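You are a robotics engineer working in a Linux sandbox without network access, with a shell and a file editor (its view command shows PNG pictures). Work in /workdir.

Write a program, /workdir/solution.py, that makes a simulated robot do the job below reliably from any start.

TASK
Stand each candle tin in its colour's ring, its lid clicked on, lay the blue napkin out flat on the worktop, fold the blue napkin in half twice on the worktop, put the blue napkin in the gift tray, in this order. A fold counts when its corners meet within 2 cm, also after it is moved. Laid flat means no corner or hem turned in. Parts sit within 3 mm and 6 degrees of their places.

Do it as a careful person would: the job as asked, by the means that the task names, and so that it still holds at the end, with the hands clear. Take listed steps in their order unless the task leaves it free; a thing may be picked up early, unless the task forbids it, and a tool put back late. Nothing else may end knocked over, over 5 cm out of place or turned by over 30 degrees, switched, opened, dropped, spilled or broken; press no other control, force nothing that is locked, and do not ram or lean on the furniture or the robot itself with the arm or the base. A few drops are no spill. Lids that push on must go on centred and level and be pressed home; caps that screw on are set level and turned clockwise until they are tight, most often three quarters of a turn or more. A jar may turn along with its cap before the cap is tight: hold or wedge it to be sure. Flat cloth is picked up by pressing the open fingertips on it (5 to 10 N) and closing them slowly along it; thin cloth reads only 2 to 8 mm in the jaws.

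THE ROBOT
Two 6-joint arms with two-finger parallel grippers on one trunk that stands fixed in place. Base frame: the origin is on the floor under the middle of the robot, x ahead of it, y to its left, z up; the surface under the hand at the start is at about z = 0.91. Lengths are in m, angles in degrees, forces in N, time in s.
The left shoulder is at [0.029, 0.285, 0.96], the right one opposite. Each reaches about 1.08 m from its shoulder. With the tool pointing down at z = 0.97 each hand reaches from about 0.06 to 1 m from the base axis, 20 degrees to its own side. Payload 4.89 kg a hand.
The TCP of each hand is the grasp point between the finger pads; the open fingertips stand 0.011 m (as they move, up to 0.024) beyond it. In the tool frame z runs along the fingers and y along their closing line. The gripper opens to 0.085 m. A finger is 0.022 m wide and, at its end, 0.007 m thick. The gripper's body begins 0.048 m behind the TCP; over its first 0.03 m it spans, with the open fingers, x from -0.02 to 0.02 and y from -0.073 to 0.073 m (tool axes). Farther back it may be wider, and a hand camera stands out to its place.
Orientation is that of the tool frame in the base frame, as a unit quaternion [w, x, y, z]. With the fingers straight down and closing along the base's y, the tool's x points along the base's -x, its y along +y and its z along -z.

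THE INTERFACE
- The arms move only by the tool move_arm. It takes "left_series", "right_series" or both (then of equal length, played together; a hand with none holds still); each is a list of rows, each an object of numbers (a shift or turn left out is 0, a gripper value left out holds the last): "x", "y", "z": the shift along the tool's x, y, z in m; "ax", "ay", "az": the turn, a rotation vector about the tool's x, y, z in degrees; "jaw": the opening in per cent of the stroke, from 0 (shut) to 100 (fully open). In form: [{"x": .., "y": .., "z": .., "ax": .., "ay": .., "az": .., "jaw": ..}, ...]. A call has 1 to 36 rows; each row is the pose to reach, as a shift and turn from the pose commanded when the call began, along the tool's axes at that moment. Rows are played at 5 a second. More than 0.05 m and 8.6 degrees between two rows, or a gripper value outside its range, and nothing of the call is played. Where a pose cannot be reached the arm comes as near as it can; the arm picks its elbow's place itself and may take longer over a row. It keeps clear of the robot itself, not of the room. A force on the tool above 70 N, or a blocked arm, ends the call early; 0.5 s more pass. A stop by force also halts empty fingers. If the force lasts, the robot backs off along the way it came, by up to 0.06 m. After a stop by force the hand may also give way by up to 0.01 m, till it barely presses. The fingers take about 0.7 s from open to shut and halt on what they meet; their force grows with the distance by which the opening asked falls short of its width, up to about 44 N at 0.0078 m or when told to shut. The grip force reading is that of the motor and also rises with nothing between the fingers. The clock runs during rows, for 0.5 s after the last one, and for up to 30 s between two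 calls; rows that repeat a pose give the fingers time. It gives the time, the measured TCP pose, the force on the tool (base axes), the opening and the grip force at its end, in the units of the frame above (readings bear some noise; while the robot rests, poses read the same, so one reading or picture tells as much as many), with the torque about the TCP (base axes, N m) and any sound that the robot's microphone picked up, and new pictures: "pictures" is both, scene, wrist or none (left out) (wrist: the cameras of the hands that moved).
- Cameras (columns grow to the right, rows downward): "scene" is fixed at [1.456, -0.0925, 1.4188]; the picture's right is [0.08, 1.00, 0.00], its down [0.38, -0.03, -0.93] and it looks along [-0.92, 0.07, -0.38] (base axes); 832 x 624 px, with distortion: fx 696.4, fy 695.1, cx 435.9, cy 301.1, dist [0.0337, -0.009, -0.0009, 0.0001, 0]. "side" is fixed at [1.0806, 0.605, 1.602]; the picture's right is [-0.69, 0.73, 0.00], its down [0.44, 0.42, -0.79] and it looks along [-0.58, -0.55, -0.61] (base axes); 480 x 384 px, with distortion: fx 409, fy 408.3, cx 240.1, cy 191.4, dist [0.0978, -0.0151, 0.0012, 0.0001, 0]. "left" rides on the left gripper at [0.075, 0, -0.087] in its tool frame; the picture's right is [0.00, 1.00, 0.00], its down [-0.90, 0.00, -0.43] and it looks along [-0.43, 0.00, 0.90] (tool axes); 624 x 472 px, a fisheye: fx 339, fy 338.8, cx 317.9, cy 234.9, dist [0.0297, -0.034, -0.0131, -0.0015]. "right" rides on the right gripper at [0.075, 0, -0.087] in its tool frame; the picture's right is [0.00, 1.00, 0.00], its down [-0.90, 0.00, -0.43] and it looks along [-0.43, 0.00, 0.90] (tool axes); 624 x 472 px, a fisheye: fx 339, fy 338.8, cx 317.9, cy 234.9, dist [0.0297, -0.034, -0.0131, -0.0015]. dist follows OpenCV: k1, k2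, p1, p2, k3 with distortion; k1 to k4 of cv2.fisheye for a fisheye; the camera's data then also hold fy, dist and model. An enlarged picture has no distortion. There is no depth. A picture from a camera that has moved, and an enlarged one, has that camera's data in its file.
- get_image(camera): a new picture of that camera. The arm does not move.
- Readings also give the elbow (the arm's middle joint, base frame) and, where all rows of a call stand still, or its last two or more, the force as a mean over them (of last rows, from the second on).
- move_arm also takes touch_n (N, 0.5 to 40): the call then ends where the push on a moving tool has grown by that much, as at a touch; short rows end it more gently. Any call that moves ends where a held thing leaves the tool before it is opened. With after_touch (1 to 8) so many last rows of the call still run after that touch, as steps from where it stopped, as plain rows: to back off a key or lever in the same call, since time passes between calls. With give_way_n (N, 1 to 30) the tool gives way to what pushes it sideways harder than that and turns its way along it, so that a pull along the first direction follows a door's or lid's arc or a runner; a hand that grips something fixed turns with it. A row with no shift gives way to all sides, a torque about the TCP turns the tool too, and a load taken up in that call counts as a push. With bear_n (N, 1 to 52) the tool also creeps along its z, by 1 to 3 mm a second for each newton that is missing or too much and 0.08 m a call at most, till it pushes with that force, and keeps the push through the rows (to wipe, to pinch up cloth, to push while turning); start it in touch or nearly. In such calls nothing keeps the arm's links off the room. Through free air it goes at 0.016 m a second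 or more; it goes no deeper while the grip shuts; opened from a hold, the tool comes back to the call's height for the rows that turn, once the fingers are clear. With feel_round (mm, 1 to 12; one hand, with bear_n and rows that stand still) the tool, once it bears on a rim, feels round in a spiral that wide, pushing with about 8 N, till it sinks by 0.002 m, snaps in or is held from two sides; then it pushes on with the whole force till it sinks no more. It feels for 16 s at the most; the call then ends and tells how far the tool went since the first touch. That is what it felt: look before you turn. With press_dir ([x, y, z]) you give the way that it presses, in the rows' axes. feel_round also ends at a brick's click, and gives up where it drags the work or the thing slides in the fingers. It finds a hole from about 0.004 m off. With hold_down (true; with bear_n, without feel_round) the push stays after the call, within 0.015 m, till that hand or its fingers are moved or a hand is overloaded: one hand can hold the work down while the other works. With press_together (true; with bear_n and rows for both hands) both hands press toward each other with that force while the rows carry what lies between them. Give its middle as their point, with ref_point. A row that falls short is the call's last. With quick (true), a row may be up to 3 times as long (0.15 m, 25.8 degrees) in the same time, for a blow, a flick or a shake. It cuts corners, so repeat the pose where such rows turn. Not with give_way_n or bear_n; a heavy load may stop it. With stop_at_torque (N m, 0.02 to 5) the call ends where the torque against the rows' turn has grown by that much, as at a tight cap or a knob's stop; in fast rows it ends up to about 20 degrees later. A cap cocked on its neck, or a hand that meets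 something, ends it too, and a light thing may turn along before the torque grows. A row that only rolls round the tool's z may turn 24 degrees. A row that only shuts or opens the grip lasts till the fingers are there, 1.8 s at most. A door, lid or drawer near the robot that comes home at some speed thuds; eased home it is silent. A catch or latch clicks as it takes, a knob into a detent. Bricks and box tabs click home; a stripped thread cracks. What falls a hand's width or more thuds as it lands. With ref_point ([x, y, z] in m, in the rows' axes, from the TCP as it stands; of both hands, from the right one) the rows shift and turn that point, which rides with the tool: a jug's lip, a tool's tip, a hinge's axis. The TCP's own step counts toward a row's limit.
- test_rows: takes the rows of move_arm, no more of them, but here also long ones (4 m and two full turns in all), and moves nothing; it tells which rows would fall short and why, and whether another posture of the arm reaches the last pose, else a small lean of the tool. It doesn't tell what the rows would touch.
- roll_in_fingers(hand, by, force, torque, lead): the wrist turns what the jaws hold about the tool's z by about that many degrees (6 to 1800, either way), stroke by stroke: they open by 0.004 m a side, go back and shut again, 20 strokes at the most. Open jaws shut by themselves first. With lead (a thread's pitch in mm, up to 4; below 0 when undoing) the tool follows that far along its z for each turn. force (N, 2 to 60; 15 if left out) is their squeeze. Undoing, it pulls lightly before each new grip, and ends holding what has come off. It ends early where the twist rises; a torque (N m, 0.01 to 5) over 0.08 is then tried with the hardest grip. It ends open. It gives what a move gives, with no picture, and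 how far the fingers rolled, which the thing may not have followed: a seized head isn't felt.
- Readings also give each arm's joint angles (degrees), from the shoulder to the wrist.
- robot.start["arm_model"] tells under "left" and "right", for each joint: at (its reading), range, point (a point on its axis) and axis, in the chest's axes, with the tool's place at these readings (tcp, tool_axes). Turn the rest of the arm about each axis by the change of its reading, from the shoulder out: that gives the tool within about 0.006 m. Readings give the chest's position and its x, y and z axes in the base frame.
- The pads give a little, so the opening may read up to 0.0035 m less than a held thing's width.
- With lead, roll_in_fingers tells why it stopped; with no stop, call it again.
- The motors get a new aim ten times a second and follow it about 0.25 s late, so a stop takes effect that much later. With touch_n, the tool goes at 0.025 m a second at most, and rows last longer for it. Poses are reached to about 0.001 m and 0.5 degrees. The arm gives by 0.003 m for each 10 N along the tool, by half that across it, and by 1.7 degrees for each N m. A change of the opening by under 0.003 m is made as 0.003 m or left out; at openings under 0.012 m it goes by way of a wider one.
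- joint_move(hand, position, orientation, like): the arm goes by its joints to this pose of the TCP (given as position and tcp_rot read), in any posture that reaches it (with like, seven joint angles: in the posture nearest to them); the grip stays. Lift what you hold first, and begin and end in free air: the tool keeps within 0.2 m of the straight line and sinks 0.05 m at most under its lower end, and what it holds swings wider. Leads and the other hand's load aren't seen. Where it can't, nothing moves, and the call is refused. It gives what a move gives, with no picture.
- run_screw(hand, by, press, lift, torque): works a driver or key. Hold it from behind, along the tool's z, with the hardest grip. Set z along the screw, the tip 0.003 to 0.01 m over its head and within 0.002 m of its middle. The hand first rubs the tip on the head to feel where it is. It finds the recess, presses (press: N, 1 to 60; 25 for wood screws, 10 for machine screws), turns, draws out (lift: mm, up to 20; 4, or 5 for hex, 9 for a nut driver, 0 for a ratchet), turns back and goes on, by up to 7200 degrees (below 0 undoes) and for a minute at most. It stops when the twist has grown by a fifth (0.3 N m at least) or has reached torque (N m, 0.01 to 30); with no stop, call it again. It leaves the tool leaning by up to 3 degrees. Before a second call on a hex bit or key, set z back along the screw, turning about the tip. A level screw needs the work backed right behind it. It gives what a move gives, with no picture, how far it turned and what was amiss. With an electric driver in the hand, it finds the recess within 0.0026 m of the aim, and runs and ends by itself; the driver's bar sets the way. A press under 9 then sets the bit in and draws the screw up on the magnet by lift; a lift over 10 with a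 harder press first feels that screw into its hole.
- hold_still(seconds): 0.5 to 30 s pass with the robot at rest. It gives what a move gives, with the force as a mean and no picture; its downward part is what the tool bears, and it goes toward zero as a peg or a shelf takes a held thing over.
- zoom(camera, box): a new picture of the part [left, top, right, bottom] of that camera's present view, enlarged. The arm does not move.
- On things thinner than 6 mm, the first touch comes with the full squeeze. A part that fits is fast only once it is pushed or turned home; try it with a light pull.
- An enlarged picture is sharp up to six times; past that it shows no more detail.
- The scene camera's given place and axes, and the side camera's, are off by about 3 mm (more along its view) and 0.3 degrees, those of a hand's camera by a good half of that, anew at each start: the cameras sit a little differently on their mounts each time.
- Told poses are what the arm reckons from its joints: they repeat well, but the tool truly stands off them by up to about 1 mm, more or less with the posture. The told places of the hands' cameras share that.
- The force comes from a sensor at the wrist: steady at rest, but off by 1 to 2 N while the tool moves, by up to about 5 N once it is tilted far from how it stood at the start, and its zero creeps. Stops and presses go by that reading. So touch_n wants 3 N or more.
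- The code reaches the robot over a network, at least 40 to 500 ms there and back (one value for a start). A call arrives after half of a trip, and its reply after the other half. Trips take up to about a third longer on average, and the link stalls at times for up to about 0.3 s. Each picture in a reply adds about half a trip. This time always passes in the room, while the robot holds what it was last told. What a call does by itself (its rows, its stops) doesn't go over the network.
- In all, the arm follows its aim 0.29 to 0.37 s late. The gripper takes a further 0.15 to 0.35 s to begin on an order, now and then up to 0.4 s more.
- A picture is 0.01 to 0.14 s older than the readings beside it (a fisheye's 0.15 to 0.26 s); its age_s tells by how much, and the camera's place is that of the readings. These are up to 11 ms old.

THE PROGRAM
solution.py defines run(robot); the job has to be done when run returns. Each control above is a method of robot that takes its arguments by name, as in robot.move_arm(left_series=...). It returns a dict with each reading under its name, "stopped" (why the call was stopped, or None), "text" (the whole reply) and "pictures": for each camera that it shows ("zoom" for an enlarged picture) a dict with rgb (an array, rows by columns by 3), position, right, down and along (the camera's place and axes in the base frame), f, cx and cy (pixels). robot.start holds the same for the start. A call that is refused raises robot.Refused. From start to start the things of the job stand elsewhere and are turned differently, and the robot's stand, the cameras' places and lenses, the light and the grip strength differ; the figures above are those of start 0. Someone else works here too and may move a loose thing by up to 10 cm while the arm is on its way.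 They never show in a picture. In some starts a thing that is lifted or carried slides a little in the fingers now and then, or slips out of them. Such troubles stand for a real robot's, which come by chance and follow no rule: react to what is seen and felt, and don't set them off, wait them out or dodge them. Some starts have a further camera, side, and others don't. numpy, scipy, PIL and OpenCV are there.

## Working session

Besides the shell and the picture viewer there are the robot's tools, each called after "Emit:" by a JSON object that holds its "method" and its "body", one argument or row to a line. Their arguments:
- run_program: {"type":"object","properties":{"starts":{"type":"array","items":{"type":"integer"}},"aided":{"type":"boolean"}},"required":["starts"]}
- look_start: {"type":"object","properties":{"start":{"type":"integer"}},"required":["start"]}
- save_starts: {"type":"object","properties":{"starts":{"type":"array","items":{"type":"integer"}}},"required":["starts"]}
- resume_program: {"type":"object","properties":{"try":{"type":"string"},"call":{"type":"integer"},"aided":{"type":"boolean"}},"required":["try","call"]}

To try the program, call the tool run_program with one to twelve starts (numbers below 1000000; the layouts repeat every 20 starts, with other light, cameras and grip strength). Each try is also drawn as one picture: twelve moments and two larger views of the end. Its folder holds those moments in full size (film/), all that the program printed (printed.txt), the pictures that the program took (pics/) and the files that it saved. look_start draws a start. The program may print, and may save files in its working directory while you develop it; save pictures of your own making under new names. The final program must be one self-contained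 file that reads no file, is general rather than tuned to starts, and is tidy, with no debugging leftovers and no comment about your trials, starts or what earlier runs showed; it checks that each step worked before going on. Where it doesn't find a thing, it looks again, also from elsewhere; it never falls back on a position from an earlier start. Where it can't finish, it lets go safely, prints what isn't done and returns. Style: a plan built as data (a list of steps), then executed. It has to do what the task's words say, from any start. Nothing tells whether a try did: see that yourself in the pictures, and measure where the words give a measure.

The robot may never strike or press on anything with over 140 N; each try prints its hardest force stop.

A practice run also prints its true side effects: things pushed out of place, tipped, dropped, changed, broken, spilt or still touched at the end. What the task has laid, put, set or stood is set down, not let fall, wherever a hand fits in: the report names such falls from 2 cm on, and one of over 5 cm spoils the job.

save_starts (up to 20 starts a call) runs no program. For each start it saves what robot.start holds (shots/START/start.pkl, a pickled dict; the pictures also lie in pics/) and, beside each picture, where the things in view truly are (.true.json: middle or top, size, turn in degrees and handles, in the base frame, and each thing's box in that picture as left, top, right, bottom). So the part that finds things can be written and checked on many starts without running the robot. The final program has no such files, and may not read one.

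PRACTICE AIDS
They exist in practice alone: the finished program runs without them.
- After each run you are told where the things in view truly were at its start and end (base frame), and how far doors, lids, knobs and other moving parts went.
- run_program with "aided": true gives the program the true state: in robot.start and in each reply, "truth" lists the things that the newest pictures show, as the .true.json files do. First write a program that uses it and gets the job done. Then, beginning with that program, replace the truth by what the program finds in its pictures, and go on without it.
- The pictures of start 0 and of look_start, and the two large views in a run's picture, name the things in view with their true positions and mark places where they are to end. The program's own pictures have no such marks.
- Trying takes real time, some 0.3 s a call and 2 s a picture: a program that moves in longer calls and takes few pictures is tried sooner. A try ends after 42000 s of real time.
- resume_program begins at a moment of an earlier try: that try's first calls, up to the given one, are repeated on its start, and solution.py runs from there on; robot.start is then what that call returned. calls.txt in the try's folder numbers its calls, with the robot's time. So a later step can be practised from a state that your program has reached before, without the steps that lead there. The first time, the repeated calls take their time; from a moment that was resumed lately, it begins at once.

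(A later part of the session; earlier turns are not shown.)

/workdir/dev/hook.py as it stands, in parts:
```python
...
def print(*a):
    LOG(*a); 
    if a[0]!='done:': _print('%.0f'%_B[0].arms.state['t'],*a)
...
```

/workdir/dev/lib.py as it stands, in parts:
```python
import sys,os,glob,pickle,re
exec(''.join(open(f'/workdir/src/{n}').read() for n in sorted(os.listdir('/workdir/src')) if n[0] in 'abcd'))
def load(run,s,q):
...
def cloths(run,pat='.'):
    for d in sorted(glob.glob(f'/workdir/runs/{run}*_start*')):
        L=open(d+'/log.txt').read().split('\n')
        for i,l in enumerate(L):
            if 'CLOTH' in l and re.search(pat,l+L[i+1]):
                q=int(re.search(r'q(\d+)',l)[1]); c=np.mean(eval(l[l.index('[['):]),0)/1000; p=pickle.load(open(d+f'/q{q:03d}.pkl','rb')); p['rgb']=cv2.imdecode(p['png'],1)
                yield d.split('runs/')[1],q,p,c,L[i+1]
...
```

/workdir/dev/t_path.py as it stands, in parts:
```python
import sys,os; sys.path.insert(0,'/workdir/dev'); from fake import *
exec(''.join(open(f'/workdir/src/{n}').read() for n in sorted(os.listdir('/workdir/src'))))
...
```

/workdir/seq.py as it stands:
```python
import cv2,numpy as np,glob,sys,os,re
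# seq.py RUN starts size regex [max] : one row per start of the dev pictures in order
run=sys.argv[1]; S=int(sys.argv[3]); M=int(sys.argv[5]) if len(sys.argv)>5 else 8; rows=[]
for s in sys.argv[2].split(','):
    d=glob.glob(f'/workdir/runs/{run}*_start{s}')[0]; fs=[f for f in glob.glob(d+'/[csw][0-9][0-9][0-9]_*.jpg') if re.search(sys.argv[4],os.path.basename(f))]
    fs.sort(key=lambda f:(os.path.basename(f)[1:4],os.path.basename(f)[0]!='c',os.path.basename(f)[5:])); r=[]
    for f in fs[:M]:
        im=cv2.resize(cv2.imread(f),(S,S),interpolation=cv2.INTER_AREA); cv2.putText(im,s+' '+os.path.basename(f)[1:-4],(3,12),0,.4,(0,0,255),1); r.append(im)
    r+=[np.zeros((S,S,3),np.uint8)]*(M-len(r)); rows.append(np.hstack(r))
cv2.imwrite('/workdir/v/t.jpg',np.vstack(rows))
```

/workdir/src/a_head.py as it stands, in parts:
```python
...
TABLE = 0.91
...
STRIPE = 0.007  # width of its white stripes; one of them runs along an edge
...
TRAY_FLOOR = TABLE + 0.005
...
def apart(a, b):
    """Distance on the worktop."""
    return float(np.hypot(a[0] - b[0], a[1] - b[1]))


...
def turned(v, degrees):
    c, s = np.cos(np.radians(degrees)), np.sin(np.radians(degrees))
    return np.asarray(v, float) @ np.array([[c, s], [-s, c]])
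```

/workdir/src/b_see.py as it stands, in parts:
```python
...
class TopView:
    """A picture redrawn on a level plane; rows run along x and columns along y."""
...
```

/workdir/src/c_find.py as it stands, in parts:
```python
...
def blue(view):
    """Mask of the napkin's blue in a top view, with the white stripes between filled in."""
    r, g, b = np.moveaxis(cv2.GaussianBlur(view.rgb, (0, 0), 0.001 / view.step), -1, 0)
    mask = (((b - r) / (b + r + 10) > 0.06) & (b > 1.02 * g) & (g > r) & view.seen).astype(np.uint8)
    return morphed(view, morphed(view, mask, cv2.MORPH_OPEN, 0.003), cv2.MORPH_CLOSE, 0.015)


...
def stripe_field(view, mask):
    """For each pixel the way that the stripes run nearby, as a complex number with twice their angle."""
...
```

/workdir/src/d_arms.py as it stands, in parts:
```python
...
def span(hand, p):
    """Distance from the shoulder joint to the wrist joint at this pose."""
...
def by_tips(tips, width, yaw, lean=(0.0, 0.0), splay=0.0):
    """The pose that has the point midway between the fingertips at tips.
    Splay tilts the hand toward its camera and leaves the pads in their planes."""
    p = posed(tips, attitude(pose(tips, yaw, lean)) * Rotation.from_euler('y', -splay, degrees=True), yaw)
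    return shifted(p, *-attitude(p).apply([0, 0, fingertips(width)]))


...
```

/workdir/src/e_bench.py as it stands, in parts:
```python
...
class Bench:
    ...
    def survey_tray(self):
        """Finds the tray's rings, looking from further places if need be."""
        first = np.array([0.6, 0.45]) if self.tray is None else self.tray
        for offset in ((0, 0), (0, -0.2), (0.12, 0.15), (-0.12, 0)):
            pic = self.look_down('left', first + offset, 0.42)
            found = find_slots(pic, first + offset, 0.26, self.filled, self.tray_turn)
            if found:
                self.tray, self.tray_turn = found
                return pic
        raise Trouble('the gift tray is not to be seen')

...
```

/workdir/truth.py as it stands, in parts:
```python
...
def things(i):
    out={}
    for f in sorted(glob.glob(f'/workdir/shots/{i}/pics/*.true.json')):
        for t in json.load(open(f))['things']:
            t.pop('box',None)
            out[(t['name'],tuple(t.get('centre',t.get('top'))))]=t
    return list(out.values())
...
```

```bash
cd /workdir; for s in 100 102 103 105 107 108 111 119; do echo == $s; awk '/done: the napkin folded once/{f=1} f' runs/018_start$s/log.txt | grep -v 'done\|cal ' | sed -e 's/TRUE .*open/TRUE open/' -e 's/ blunt \([0-9]*\) .*/ blunt \1/' | cut -c1-200; done; python3 seq.py 018 100,102,105,108,111,119 235 'fold_once|fold_again|put_in|_[6-9]' 8
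```

```text
== 100
135 near end [[-0.0175, 0.1412], [-0.0164, -0.0021]] False
151 held [(0.002, 33.9, [-0.6, -0.3, 0.3]), (0.002, 33.4, [2.7, -0.6, 1.8])]
163 held [(0.002, 33.6, [-0.8, 0.4, -0.1]), (0.002, 33.9, [0.2, 0.1, 1.3])]
168 CLOTH q13 ['fold_again'] sides [160 102 130 100] bulge 18 area 0.156 turn 1 blunt 19
168   TRUE open 0.29 top 1.037 d [  7   8 161 166 169 173]
168 near end [[-0.0181, 0.1355], [-0.0136, -0.0246]] True
172 held [(0.002, 33.8, [-0.7, 0.0, 0.1]), (0.002, 33.7, [2.8, -0.8, -1.4])]
183 CLOTH q14 ['fold_again'] sides [154 144 146 144] bulge 4 area 0.256 turn 3 blunt 6
183   TRUE open 0.27 top 0.924 d [ 7  7  8  9 10 16]
183 near end [[-0.0198, 0.1344], [-0.015, -0.0192]] False
204 held [(0.0032, 33.5, [-0.6, -0.2, 0.9])]
210 held [(0.0029, 34.1, [0.0, -0.4, -0.7])]
215 held [(0.0029, 34.0, [0.7, -0.2, 0.8])]
224 CLOTH q16 ['put_in_tray'] sides [153 155 152 149] bulge 18 area 0.258 turn 0 blunt 16
224   TRUE open 0.26 top 0.942 d [ 9 11 35 37 42 45]
224 in bed [-0.009  0.007]
224 {'off': 0}
== 102
121 near end [[-0.0126, 0.0847], [-0.0166, -0.0588]] False
135 held [(0.002, 30.8, [1.0, -1.4, 2.1]), (0.002, 30.8, [-1.5, 0.0, -3.4])]
146 held [(0.002, 30.9, [-0.7, 0.1, 0.1]), (0.002, 30.9, [-0.3, 0.4, -0.5])]
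150 CLOTH q13 ['fold_again'] sides [153  87 165 100] bulge 19 area 0.160 turn -1 blunt 23
150   TRUE open 0.28 top 1.035 d [  3   7 168 168 172 172]
150 near end [[-0.0163, 0.0904], [-0.0199, -0.0628]] True
153 held [(0.002, 30.5, [1.2, -1.3, 2.6]), (0.002, 30.7, [-2.0, -0.2, -3.3])]
163 CLOTH q14 ['fold_again'] sides [146 141 149 139] bulge 4 area 0.245 turn -0 blunt 2
163   TRUE open 0.26 top 0.923 d [ 4  5  6  6  9 10]
163 near end [[-0.0137, 0.0877], [-0.0192, -0.0582]] False
181 held [(0.0027, 30.7, [1.9, -1.4, 3.7])]
186 held [(0.0027, 31.1, [0.5, -1.4, 0.8])]
190 held [(0.0027, 31.2, [0.4, -0.8, 1.1])]
199 CLOTH q16 ['put_in_tray'] sides [148 146 151 140] bulge 5 area 0.253 turn -1 blunt 8
199   TRUE open 0.27 top 0.934 d [ 3  8 12 14 17 20]
199 in bed [-0.004  0.001]
199 {'off': 0}
== 103
130 near end [[-0.0173, 0.1408], [-0.0152, -0.0006]] False
145 held [(0.002, 42.9, [1.2, 0.9, -3.3]), (0.002, 42.3, [0.5, -2.2, 5.6])]
155 held [(0.002, 42.8, [-0.7, -1.1, 1.0]), (0.002, 42.9, [2.3, -1.1, -1.0])]
159 CLOTH q13 ['fold_again'] sides [146  81 164 100] bulge 22 area 0.151 turn -2 blunt 23
159   TRUE open 0.29 top 1.035 d [  5   5 169 172 174 177]
159 near end [[-0.0144, 0.1551], [-0.0206, 0.0089]] True
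163 held [(0.002, 42.6, [3.6, 1.7, -2.0]), (0.002, 42.7, [-0.6, -0.7, 3.9])]
174 CLOTH q14 ['fold_again'] sides [144 138 145 145] bulge 7 area 0.245 turn -3 blunt 3
174   TRUE open 0.26 top 0.925 d [ 4  5  6  7  7 11]
174 near end [[-0.0139, 0.1553], [-0.0199, 0.0111]] False
196 held [(0.0032, 19.7, [3.3, 1.9, -1.4])]
203 held [(0.0032, 19.2, [2.0, 0.9, -1.6])]
207 held [(0.0032, 20.0, [2.6, 0.8, -1.6])]
215 CLOTH q16 ['put_in_tray'] sides [149 137 150 142] bulge 4 area 0.251 turn -3 blunt 2
215   TRUE open 0.26 top 0.937 d [2 3 5 5 6 7]
215 in bed [-0.005 -0.004]
215 {'off': 0.02}
== 105
141 near end [[-0.016, 0.0847], [-0.016, -0.0586]] False
156 held [(0.0021, 41.1, [-1.5, 2.4, 0.5]), (0.0021, 40.7, [1.0, 0.6, 3.8])]
167 held [(0.0021, 40.4, [0.8, 0.9, 1.4]), (0.0021, 41.4, [0.0, -0.5, -0.5])]
171 CLOTH q13 ['fold_again'] sides [142 106 145  90] bulge 11 area 0.165 turn -7 blunt 13
171   TRUE open 0.29 top 1.035 d [  5   5 173 174 177 179]
171 near end [[-0.0058, 0.115], [-0.022, -0.026]] True
175 held [(0.0021, 40.6, [-1.6, 2.7, 0.8]), (0.0021, 40.3, [0.4, 0.6, 1.4])]
186 CLOTH q14 ['fold_again'] sides [149 140 145 148] bulge 4 area 0.249 turn -10 blunt 2
186   TRUE open 0.26 top 0.929 d [ 4  8 22 22 24 25]
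186 near end [[-0.008, 0.1228], [-0.0326, -0.0238]] False
213 held [(0.0037, 14.1, [-1.6, 2.9, 2.1])]
219 held [(0.0032, 13.7, [-1.4, 1.0, -0.1])]
223 held [(0.0032, 13.5, [-0.8, 0.7, 0.6])]
232 CLOTH q16 ['put_in_tray'] sides [148 143 150 143] bulge 5 area 0.252 turn -10 blunt 5
232   TRUE open 0.25 top 0.94 d [ 5 17 22 22 25 36]
232 in bed [-0.007 -0.011]
232 {'off': 0.02}
== 107
139 near end [[-0.0145, 0.142], [-0.0158, -0.0008]] False
154 held [(0.0021, 43.5, [-0.4, -0.2, 3.4]), (0.0021, 43.3, [-0.1, 0.2, 2.2])]
165 held [(0.0021, 44.0, [-0.8, 0.0, -0.5]), (0.0021, 44.0, [0.3, -1.3, -0.6])]
170 CLOTH q13 ['fold_again'] sides [153  92 145  96] bulge 19 area 0.149 turn 0 blunt 24
170   TRUE open 0.28 top 1.039 d [  7   8 162 166 169 174]
170 near end [[-0.0139, 0.1452], [-0.0094, -0.0076]] True
174 held [(0.0021, 44.1, [0.0, 0.0, 1.7]), (0.0021, 43.5, [-0.3, 0.7, 0.0])]
185 CLOTH q14 ['fold_again'] sides [149 143 145 145] bulge 5 area 0.252 turn 4 blunt 5
185   TRUE open 0.26 top 0.933 d [5 5 6 8 9 9]
185 near end [[-0.0211, 0.1426], [-0.0098, -0.0062]] False
204 held [(0.0029, 44.3, [0.7, -0.1, 5.8])]
211 held [(0.0029, 42.8, [0.1, -0.3, 0.7])]
215 held [(0.0029, 44.1, [0.4, -0.2, 2.5])]
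224 CLOTH q16 ['put_in_tray'] sides [148 144 153 144] bulge 5 area 0.256 turn 0 blunt 5
224   TRUE open 0.26 top 0.936 d [ 7  9  9  9 11 17]
224 in bed [ 0.004 -0.002]
224 {'off': 0.035}
== 108
122 near end [[-0.0175, 0.1353], [-0.0149, -0.0055]] False
136 held [(0.0019, 26.4, [1.8, 0.3, 2.5]), (0.0019, 27.1, [1.6, -1.4, 2.4])]
146 held [(0.0019, 26.9, [0.1, -0.9, 0.5]), (0.0019, 26.8, [0.1, 0.0, -1.0])]
150 CLOTH q13 ['fold_again'] sides [157  98 134  97] bulge 16 area 0.152 turn 1 blunt 18
150   TRUE open 0.28 top 1.037 d [  3   6 160 161 165 167]
150 near end [[-0.0145, 0.1345], [-0.0115, -0.0226]] True
153 held [(0.0019, 27.2, [1.2, -0.5, 1.4]), (0.0019, 27.1, [1.1, -1.5, 1.6])]
163 CLOTH q14 ['fold_again'] sides [161 153 145 132] bulge 9 area 0.256 turn 7 blunt 11
163   TRUE open 0.27 top 0.928 d [ 6 13 13 16 18 18]
163 near end [[-0.0222, 0.1379], [-0.0205, -0.0228]] False
181 held [(0.0032, 26.3, [1.5, 0.9, 3.3])]
186 held [(0.0032, 27.3, [0.1, -0.5, -0.2])]
190 held [(0.0032, 27.0, [0.7, 0.3, 0.2])]
198 CLOTH q16 ['put_in_tray'] sides [163 151 153 143] bulge 12 area 0.274 turn 4 blunt 13
198   TRUE open 0.27 top 0.938 d [ 9 16 16 21 24 33]
198 in bed [-0.009  0.006]
198 {'off': 0}
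== 111
178 near end [[-0.013, 0.0368], [-0.0175, -0.1048]] False
194 held [(0.0021, 40.2, [-1.7, -2.6, 0.1]), (0.0021, 40.0, [1.1, -0.5, 5.3])]
205 held [(0.0021, 39.7, [0.2, 0.6, 0.7]), (0.0021, 39.7, [-0.5, -0.4, 0.6])]
210 CLOTH q14 ['fold_again'] sides [154  72 175 108] bulge 23 area 0.154 turn -0 blunt 25
210   TRUE open 0.28 top 1.037 d [  5   9 165 167 173 176]
210 near end [[-0.0179, 0.0394], [-0.0174, -0.1149]] True
214 held [(0.0021, 40.0, [-1.2, -1.8, 0.0]), (0.0021, 39.5, [-0.5, -1.3, 2.7])]
225 CLOTH q15 ['fold_again'] sides [143 141 145 143] bulge 4 area 0.244 turn 0 blunt 2
225   TRUE open 0.26 top 0.927 d [ 4  5  7  8  9 14]
225 near end [[-0.017, 0.0328], [-0.0187, -0.1101]] False
250 held [(0.0036, 9.5, [-1.4, -2.6, 0.8])]
256 held [(0.0032, 9.0, [-1.5, -1.4, 0.2])]
261 held [(0.0036, 9.3, [-1.1, -1.8, 0.6])]
270 CLOTH q17 ['put_in_tray'] sides [139 122 137 132] bulge 18 area 0.224 turn 0 blunt 5
270   TRUE open 0.23 top 0.943 d [ 9 27 27 32 51 57]
270 in bed [-0.002 -0.003]
270 {'off': 0.02}
== 119
134 near end [[-0.0135, 0.0343], [-0.0157, -0.1061]] False
149 held [(0.0021, 38.8, [1.1, 2.7, -1.1]), (0.0021, 38.4, [-1.1, 1.9, -0.3])]
159 held [(0.0021, 39.1, [-0.5, 0.1, 0.5]), (0.0021, 38.6, [1.0, -1.3, 0.5])]
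163 CLOTH q13 ['fold_again'] sides [140 102 136  93] bulge 15 area 0.155 turn -4 blunt 17
163   TRUE open 0.29 top 1.038 d [  2   8 172 172 176 176]
163 near end [[-0.0091, 0.0541], [-0.0192, -0.0856]] True
167 held [(0.0021, 39.0, [0.4, 2.5, -2.4]), (0.0021, 38.9, [-1.4, 2.3, 0.2])]
177 CLOTH q14 ['fold_again'] sides [145 139 143 144] bulge 5 area 0.244 turn -6 blunt 3
177   TRUE open 0.26 top 0.929 d [ 5  8 10 11 13 14]
177 near end [[-0.0109, 0.0568], [-0.0241, -0.0875]] False
201 held [(0.0031, 23.6, [1.6, 2.4, 0.2])]
206 held [(0.0029, 38.5, [0.0, 1.0, -1.2])]
210 held [(0.0029, 38.3, [0.2, 1.2, -0.9])]
219 CLOTH q16 ['put_in_tray'] sides [ 82 142 154 150] bulge 14 area 0.208 turn -10 blunt 6
219   TRUE open 0.21 top 0.943 d [ 7 17 17 23 25 30]
219 in bed [-0.002 -0.011]
219 {'off': 0.035}
```

View /workdir/v/t.jpg

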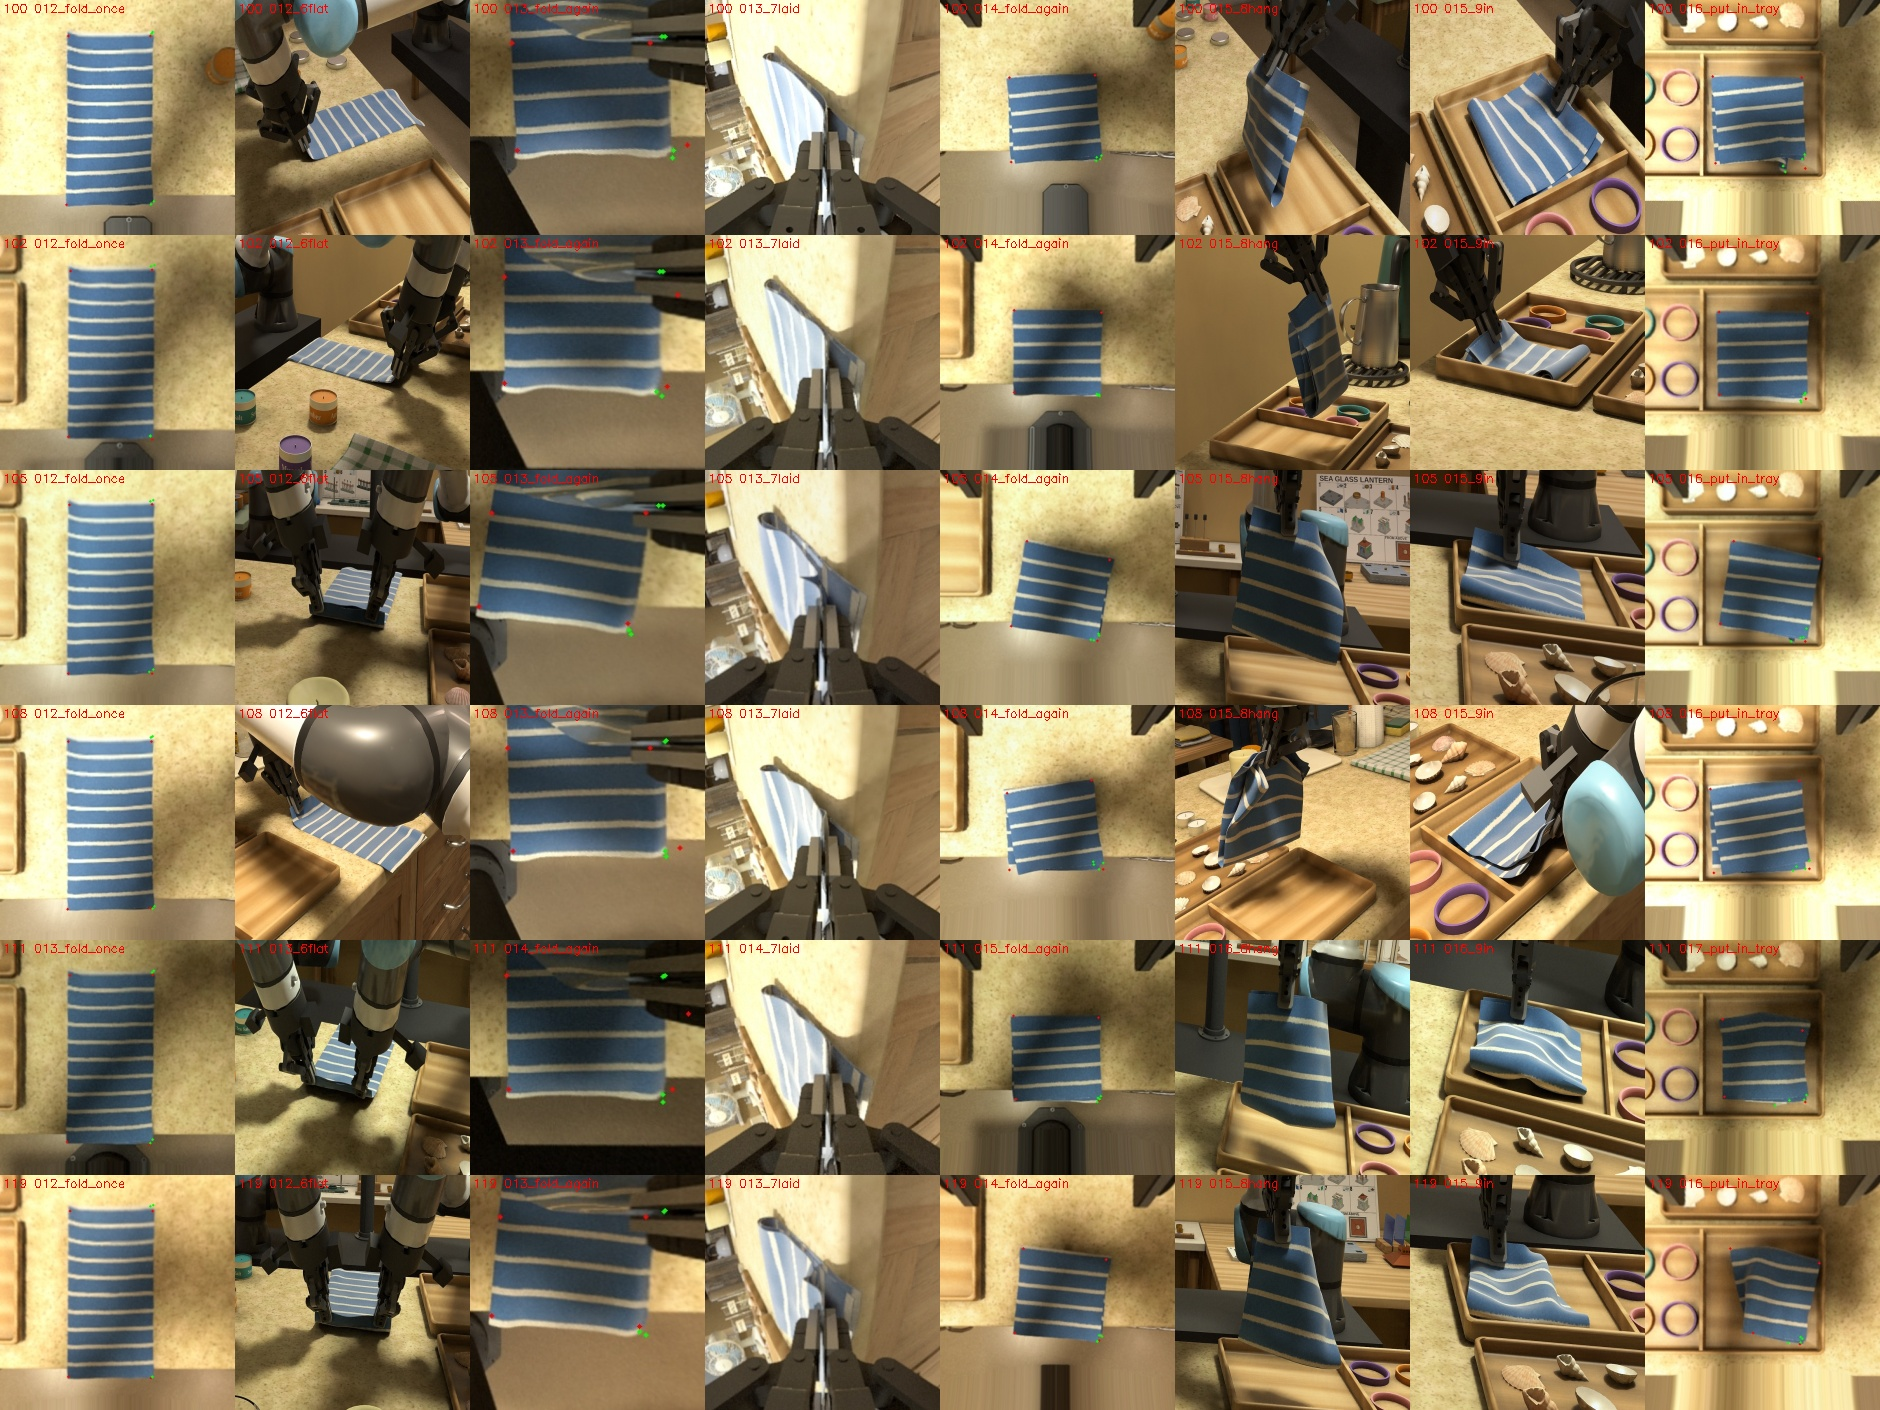

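```bash
cd /workdir && cat > dev/t_span.py <<'E'
import sys,os; sys.path.insert(0,'/workdir/dev'); from fake import *
exec(''.join(open(f'/workdir/src/{n}').read() for n in sorted(os.listdir('/workdir/src'))))
Ts=[np.round([t for t in TR.things(i) if t['name']=='gift tray' and 'top' in t][0]['top'][:2],3).tolist() for i in range(20)]
print(Ts)
for T in sorted(set(map(tuple,Ts+[[.705,.414]])),key=lambda T:-np.hypot(T[0],T[1]+.42))[:7]:
    print(T,[(sp,ln,[round(float(span('right',by_tips((T[0]+x,T[1]-.05,TRAY_FLOOR+z),0,90,(0,ln),sp))),3) for x,z in ((.068,.16),(-.062,.016))]) for sp,ln in ((12,-35),(25,-35),(25,-55),(35,-55))])
E
python3 dev/t_span.py; for s in 100 105 108 111; do grep -A1 "fold_again\|put_in" runs/018_start$s/log.txt | grep TRUE | cut -c1-90; done; cat dev/lib.py
```

```text
[[0.605, 0.364], [0.655, 0.364], [0.555, 0.264], [0.655, 0.414], [0.705, 0.364], [0.705, 0.264], [0.705, 0.314], [0.605, 0.364], [0.705, 0.314], [0.605, 0.314], [0.555, 0.364], [0.505, 0.214], [0.655, 0.264], [0.605, 0.264], [0.605, 0.214], [0.655, 0.264], [0.605, 0.414], [0.555, 0.314], [0.555, 0.414], [0.655, 0.214]]
(0.705, 0.414) [(12, -35, [0.872, 0.764]), (25, -35, [0.836, 0.726]), (25, -55, [0.8, 0.708]), (35, -55, [0.784, 0.69])]
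(0.655, 0.414) [(12, -35, [0.843, 0.739]), (25, -35, [0.805, 0.7]), (25, -55, [0.771, 0.683]), (35, -55, [0.752, 0.664])]
(0.705, 0.364) [(12, -35, [0.835, 0.722]), (25, -35, [0.8, 0.685]), (25, -55, [0.762, 0.665]), (35, -55, [0.746, 0.648])]
(0.605, 0.414) [(12, -35, [0.817, 0.717]), (25, -35, [0.777, 0.675]), (25, -55, [0.743, 0.661]), (35, -55, [0.723, 0.64])]
(0.655, 0.364) [(12, -35, [0.805, 0.696]), (25, -35, [0.768, 0.657]), (25, -55, [0.731, 0.639]), (35, -55, [0.714, 0.62])]
(0.705, 0.314) [(12, -35, [0.799, 0.681]), (25, -35, [0.765, 0.645]), (25, -55, [0.725, 0.623]), (35, -55, [0.71, 0.607])]
(0.555, 0.414) [(12, -35, [0.792, 0.697]), (25, -35, [0.75, 0.653]), (25, -55, [0.718, 0.642]), (35, -55, [0.696, 0.618])]
168   TRUE [[443, -11, 907], [557, -4, 1031], [557, -1, 1037], [450, -12, 911]] open 0.29 
183   TRUE [[443, -11, 907], [452, -20, 916], [446, -18, 913], [449, -12, 912]] open 0.27 
224   TRUE [[511, 326, 921], [541, 293, 926], [533, 297, 927], [521, 330, 923]] open 0.26 
171   TRUE [[535, -28, 904], [656, -58, 1030], [656, -54, 1033], [539, -26, 907]] open 0.2
186   TRUE [[536, -27, 904], [528, -18, 926], [529, -13, 920], [539, -26, 906]] open 0.26 
232   TRUE [[612, 212, 929], [619, 191, 931], [618, 196, 932], [634, 186, 916]] open 0.25 
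150   TRUE [[546, -10, 907], [655, -10, 1031], [654, -9, 1034], [551, -9, 910]] open 0.28 
163   TRUE [[546, -7, 906], [549, -23, 913], [538, -16, 910], [551, -6, 909]] open 0.27 to
198   TRUE [[622, 261, 916], [639, 233, 916], [625, 240, 916], [629, 255, 916]] open 0.27 
210   TRUE [[339, -106, 905], [458, -108, 1031], [457, -106, 1035], [346, -106, 910]] open
225   TRUE [[339, -106, 906], [349, -112, 913], [344, -110, 912], [346, -107, 910]] open 0
270   TRUE [[422, 192, 920], [440, 138, 925], [432, 142, 927], [431, 167, 916]] open 0.23 
import sys,os,glob,pickle,re
exec(''.join(open(f'/workdir/src/{n}').read() for n in sorted(os.listdir('/workdir/src')) if n[0] in 'abcd'))
def load(run,s,q):
    p=pickle.load(open(glob.glob(f'/workdir/runs/{run}*_start{s}/q{q:03d}.pkl')[0],'rb')); p['rgb']=cv2.imdecode(p['png'],1); return p
def cloths(run,pat='.'):
    for d in sorted(glob.glob(f'/workdir/runs/{run}*_start*')):
        L=open(d+'/log.txt').read().split('\n')
        for i,l in enumerate(L):
            if 'CLOTH' in l and re.search(pat,l+L[i+1]):
                q=int(re.search(r'q(\d+)',l)[1]); c=np.mean(eval(l[l.index('[['):]),0)/1000; p=pickle.load(open(d+f'/q{q:03d}.pkl','rb')); p['rgb']=cv2.imdecode(p['png'],1)
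                yield d.split('runs/')[1],q,p,c,L[i+1]
def show(v): return np.ascontiguousarray(v.rgb[::-1,::-1,::-1].astype(np.uint8))
```

```bash
cd /workdir && cat >> src/c_find.py <<'E'


def find_end(pic, guess):
    """The left corner and the turn of the end of the doubled napkin that lies near the guess, or None."""
    view = TopView(pic, guess + [0.01, 0], (0.04, 0.13), TABLE + 0.002)
    mask = blue(view)
    if mask.sum() * view.step ** 2 < 0.003:
        return None
    turn = np.degrees(np.angle(-np.sum(stripe_field(view, mask) * mask))) / 2
    points = turned(view.xy[mask > 0], -turn)
    corner = np.percentile(points[:, 0], 1), np.percentile(points[:, 1], 99.5)
    return turned(corner, turn), turn
E
cat > dev/t_end.py <<'E'
import sys; sys.path.insert(0,'/workdir/dev'); from lib import *
for name,q,p,c,tr in cloths('018','fold_again'):
    if 'top 1.0' not in tr: continue
    L=open(f'/workdir/runs/{name}/log.txt').read(); e=float(re.search(r'edge ([\d.]+)',L)[1]); held=eval(re.search(r'near end (\[\[.*\]\])',L)[1]); y=np.mean(held,0)[1]; w=apart(*held)
    k,t=find_end(p,np.array([e,y])); C=np.array(eval(tr[tr.index('[['):tr.index(']]')+2]))
    print(name,np.round(k*1000),round(t,1),np.round((k+turned([-STRIPE,-w],t))*1000),C[[0,3]].tolist())
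E
python3 dev/t_end.py; sed -n 1,60p src/b_see.py
```

```text
018_start100 [447. 135.] 3.0 [448.  -8.] [[443, -11, 907], [450, -12, 911]]
018_start102 [399.  90.] -0.4 [391. -53.] [[389, -58, 906], [393, -53, 908]]
018_start103 [505. 157.] -4.2 [488.  17.] [[489, 14, 903], [492, 13, 907]]
018_start105 [562. 115.] -8.5 [534. -26.] [[535, -28, 904], [539, -26, 907]]
018_start107 [455. 145.] -0.7 [447.   2.] [[446, -1, 903], [452, -1, 908]]
018_start108 [551. 136.] 1.5 [547.  -5.] [[546, -10, 907], [551, -9, 910]]
018_start111 [350.  39.] 0.7 [ 344. -103.] [[339, -106, 905], [346, -106, 910]]
018_start119 [509.  55.] -6.1 [487. -84.] [[489, -91, 905], [492, -85, 909]]

# ---------------------------------------------------------------- pictures

def project(pic, points):
    """Pixel coordinates of base-frame points."""
    d = np.asarray(points, float) - pic['position']
    x, y, z = d @ pic['right'], d @ pic['down'], d @ pic['along']
    if pic.get('model') == 'fisheye':
        k, r = pic['dist'], np.maximum(np.hypot(x, y), 1e-9)
        t = np.minimum(np.arctan2(r, z), 1.25)
        scale = t * (1 + k[0] * t ** 2 + k[1] * t ** 4 + k[2] * t ** 6 + k[3] * t ** 8) / r
    else:
        scale = 1 / np.maximum(z, 1e-6)
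    return np.stack([pic['f'] * x * scale + pic['cx'], pic.get('fy', pic['f']) * y * scale + pic['cy']], -1)


def sample(pic, image, points):
    """Values of an image of this picture's size at a two-dimensional array of base-frame points."""
    uv = project(pic, points).astype(np.float32)
    return cv2.remap(image, uv[..., 0], uv[..., 1], cv2.INTER_LINEAR, borderMode=cv2.BORDER_REPLICATE)


class TopView:
    """A picture redrawn on a level plane; rows run along x and columns along y."""

    def __init__(self, pic, centre, half, z, step=0.001):
        self.step = step
        self.origin = np.asarray(centre[:2], float) - half
        n = np.round(2 * np.broadcast_to(half, 2) / step).astype(int) + 1
        self.xy = self.origin + step * np.stack(np.mgrid[:n[0], :n[1]], -1)
        points = np.dstack([self.xy, np.full(n, z)])
        self.rgb = sample(pic, pic['rgb'], points).astype(np.float32)
        uv = project(pic, points)
        size = np.array(pic['rgb'].shape[1::-1])
        self.seen = np.all((uv > 1) & (uv < size - 2), -1)

    def pixel(self, xy):
        return (np.asarray(xy, float) - self.origin) / self.step

    def value(self, image, xy):
        return ndimage.map_coordinates(image, np.moveaxis(self.pixel(xy), -1, 0), order=1, mode='nearest')

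    def roundness(self, radius):
        """For each pixel, how much of a circle of this radius about it lies along an edge (0 to 1)."""
        tone = cv2.GaussianBlur(np.log(self.rgb + 20), (0, 0), 0.001 / self.step)
        gx, gy = (g * (0.001 / self.step) for g in np.gradient(tone, axis=(0, 1)))
        xx, xy, yy = (gx * gx).sum(-1), (gx * gy).sum(-1), (gy * gy).sum(-1)
        weight = self.seen / (xx + yy + 0.025 ** 2)
        total = np.zeros(xx.shape, np.float32)
        angles = np.linspace(0, 2 * np.pi, 36, endpoint=False)
        for a in angles:
            along = ((xx - yy) * np.cos(2 * a) + 2 * xy * np.sin(2 * a)) * weight
            shift = np.float32([[1, 0, -radius * np.sin(a) / self.step], [0, 1, -radius * np.cos(a) / self.step]])
            total += cv2.warpAffine(along.astype(np.float32), shift, total.shape[::-1])
        return total / len(angles)

    def colours(self, xy, inner, outer):
        r = np.linalg.norm(self.xy - xy[:2], axis=-1)
        return self.rgb[(r >= inner) & (r <= outer)]
```

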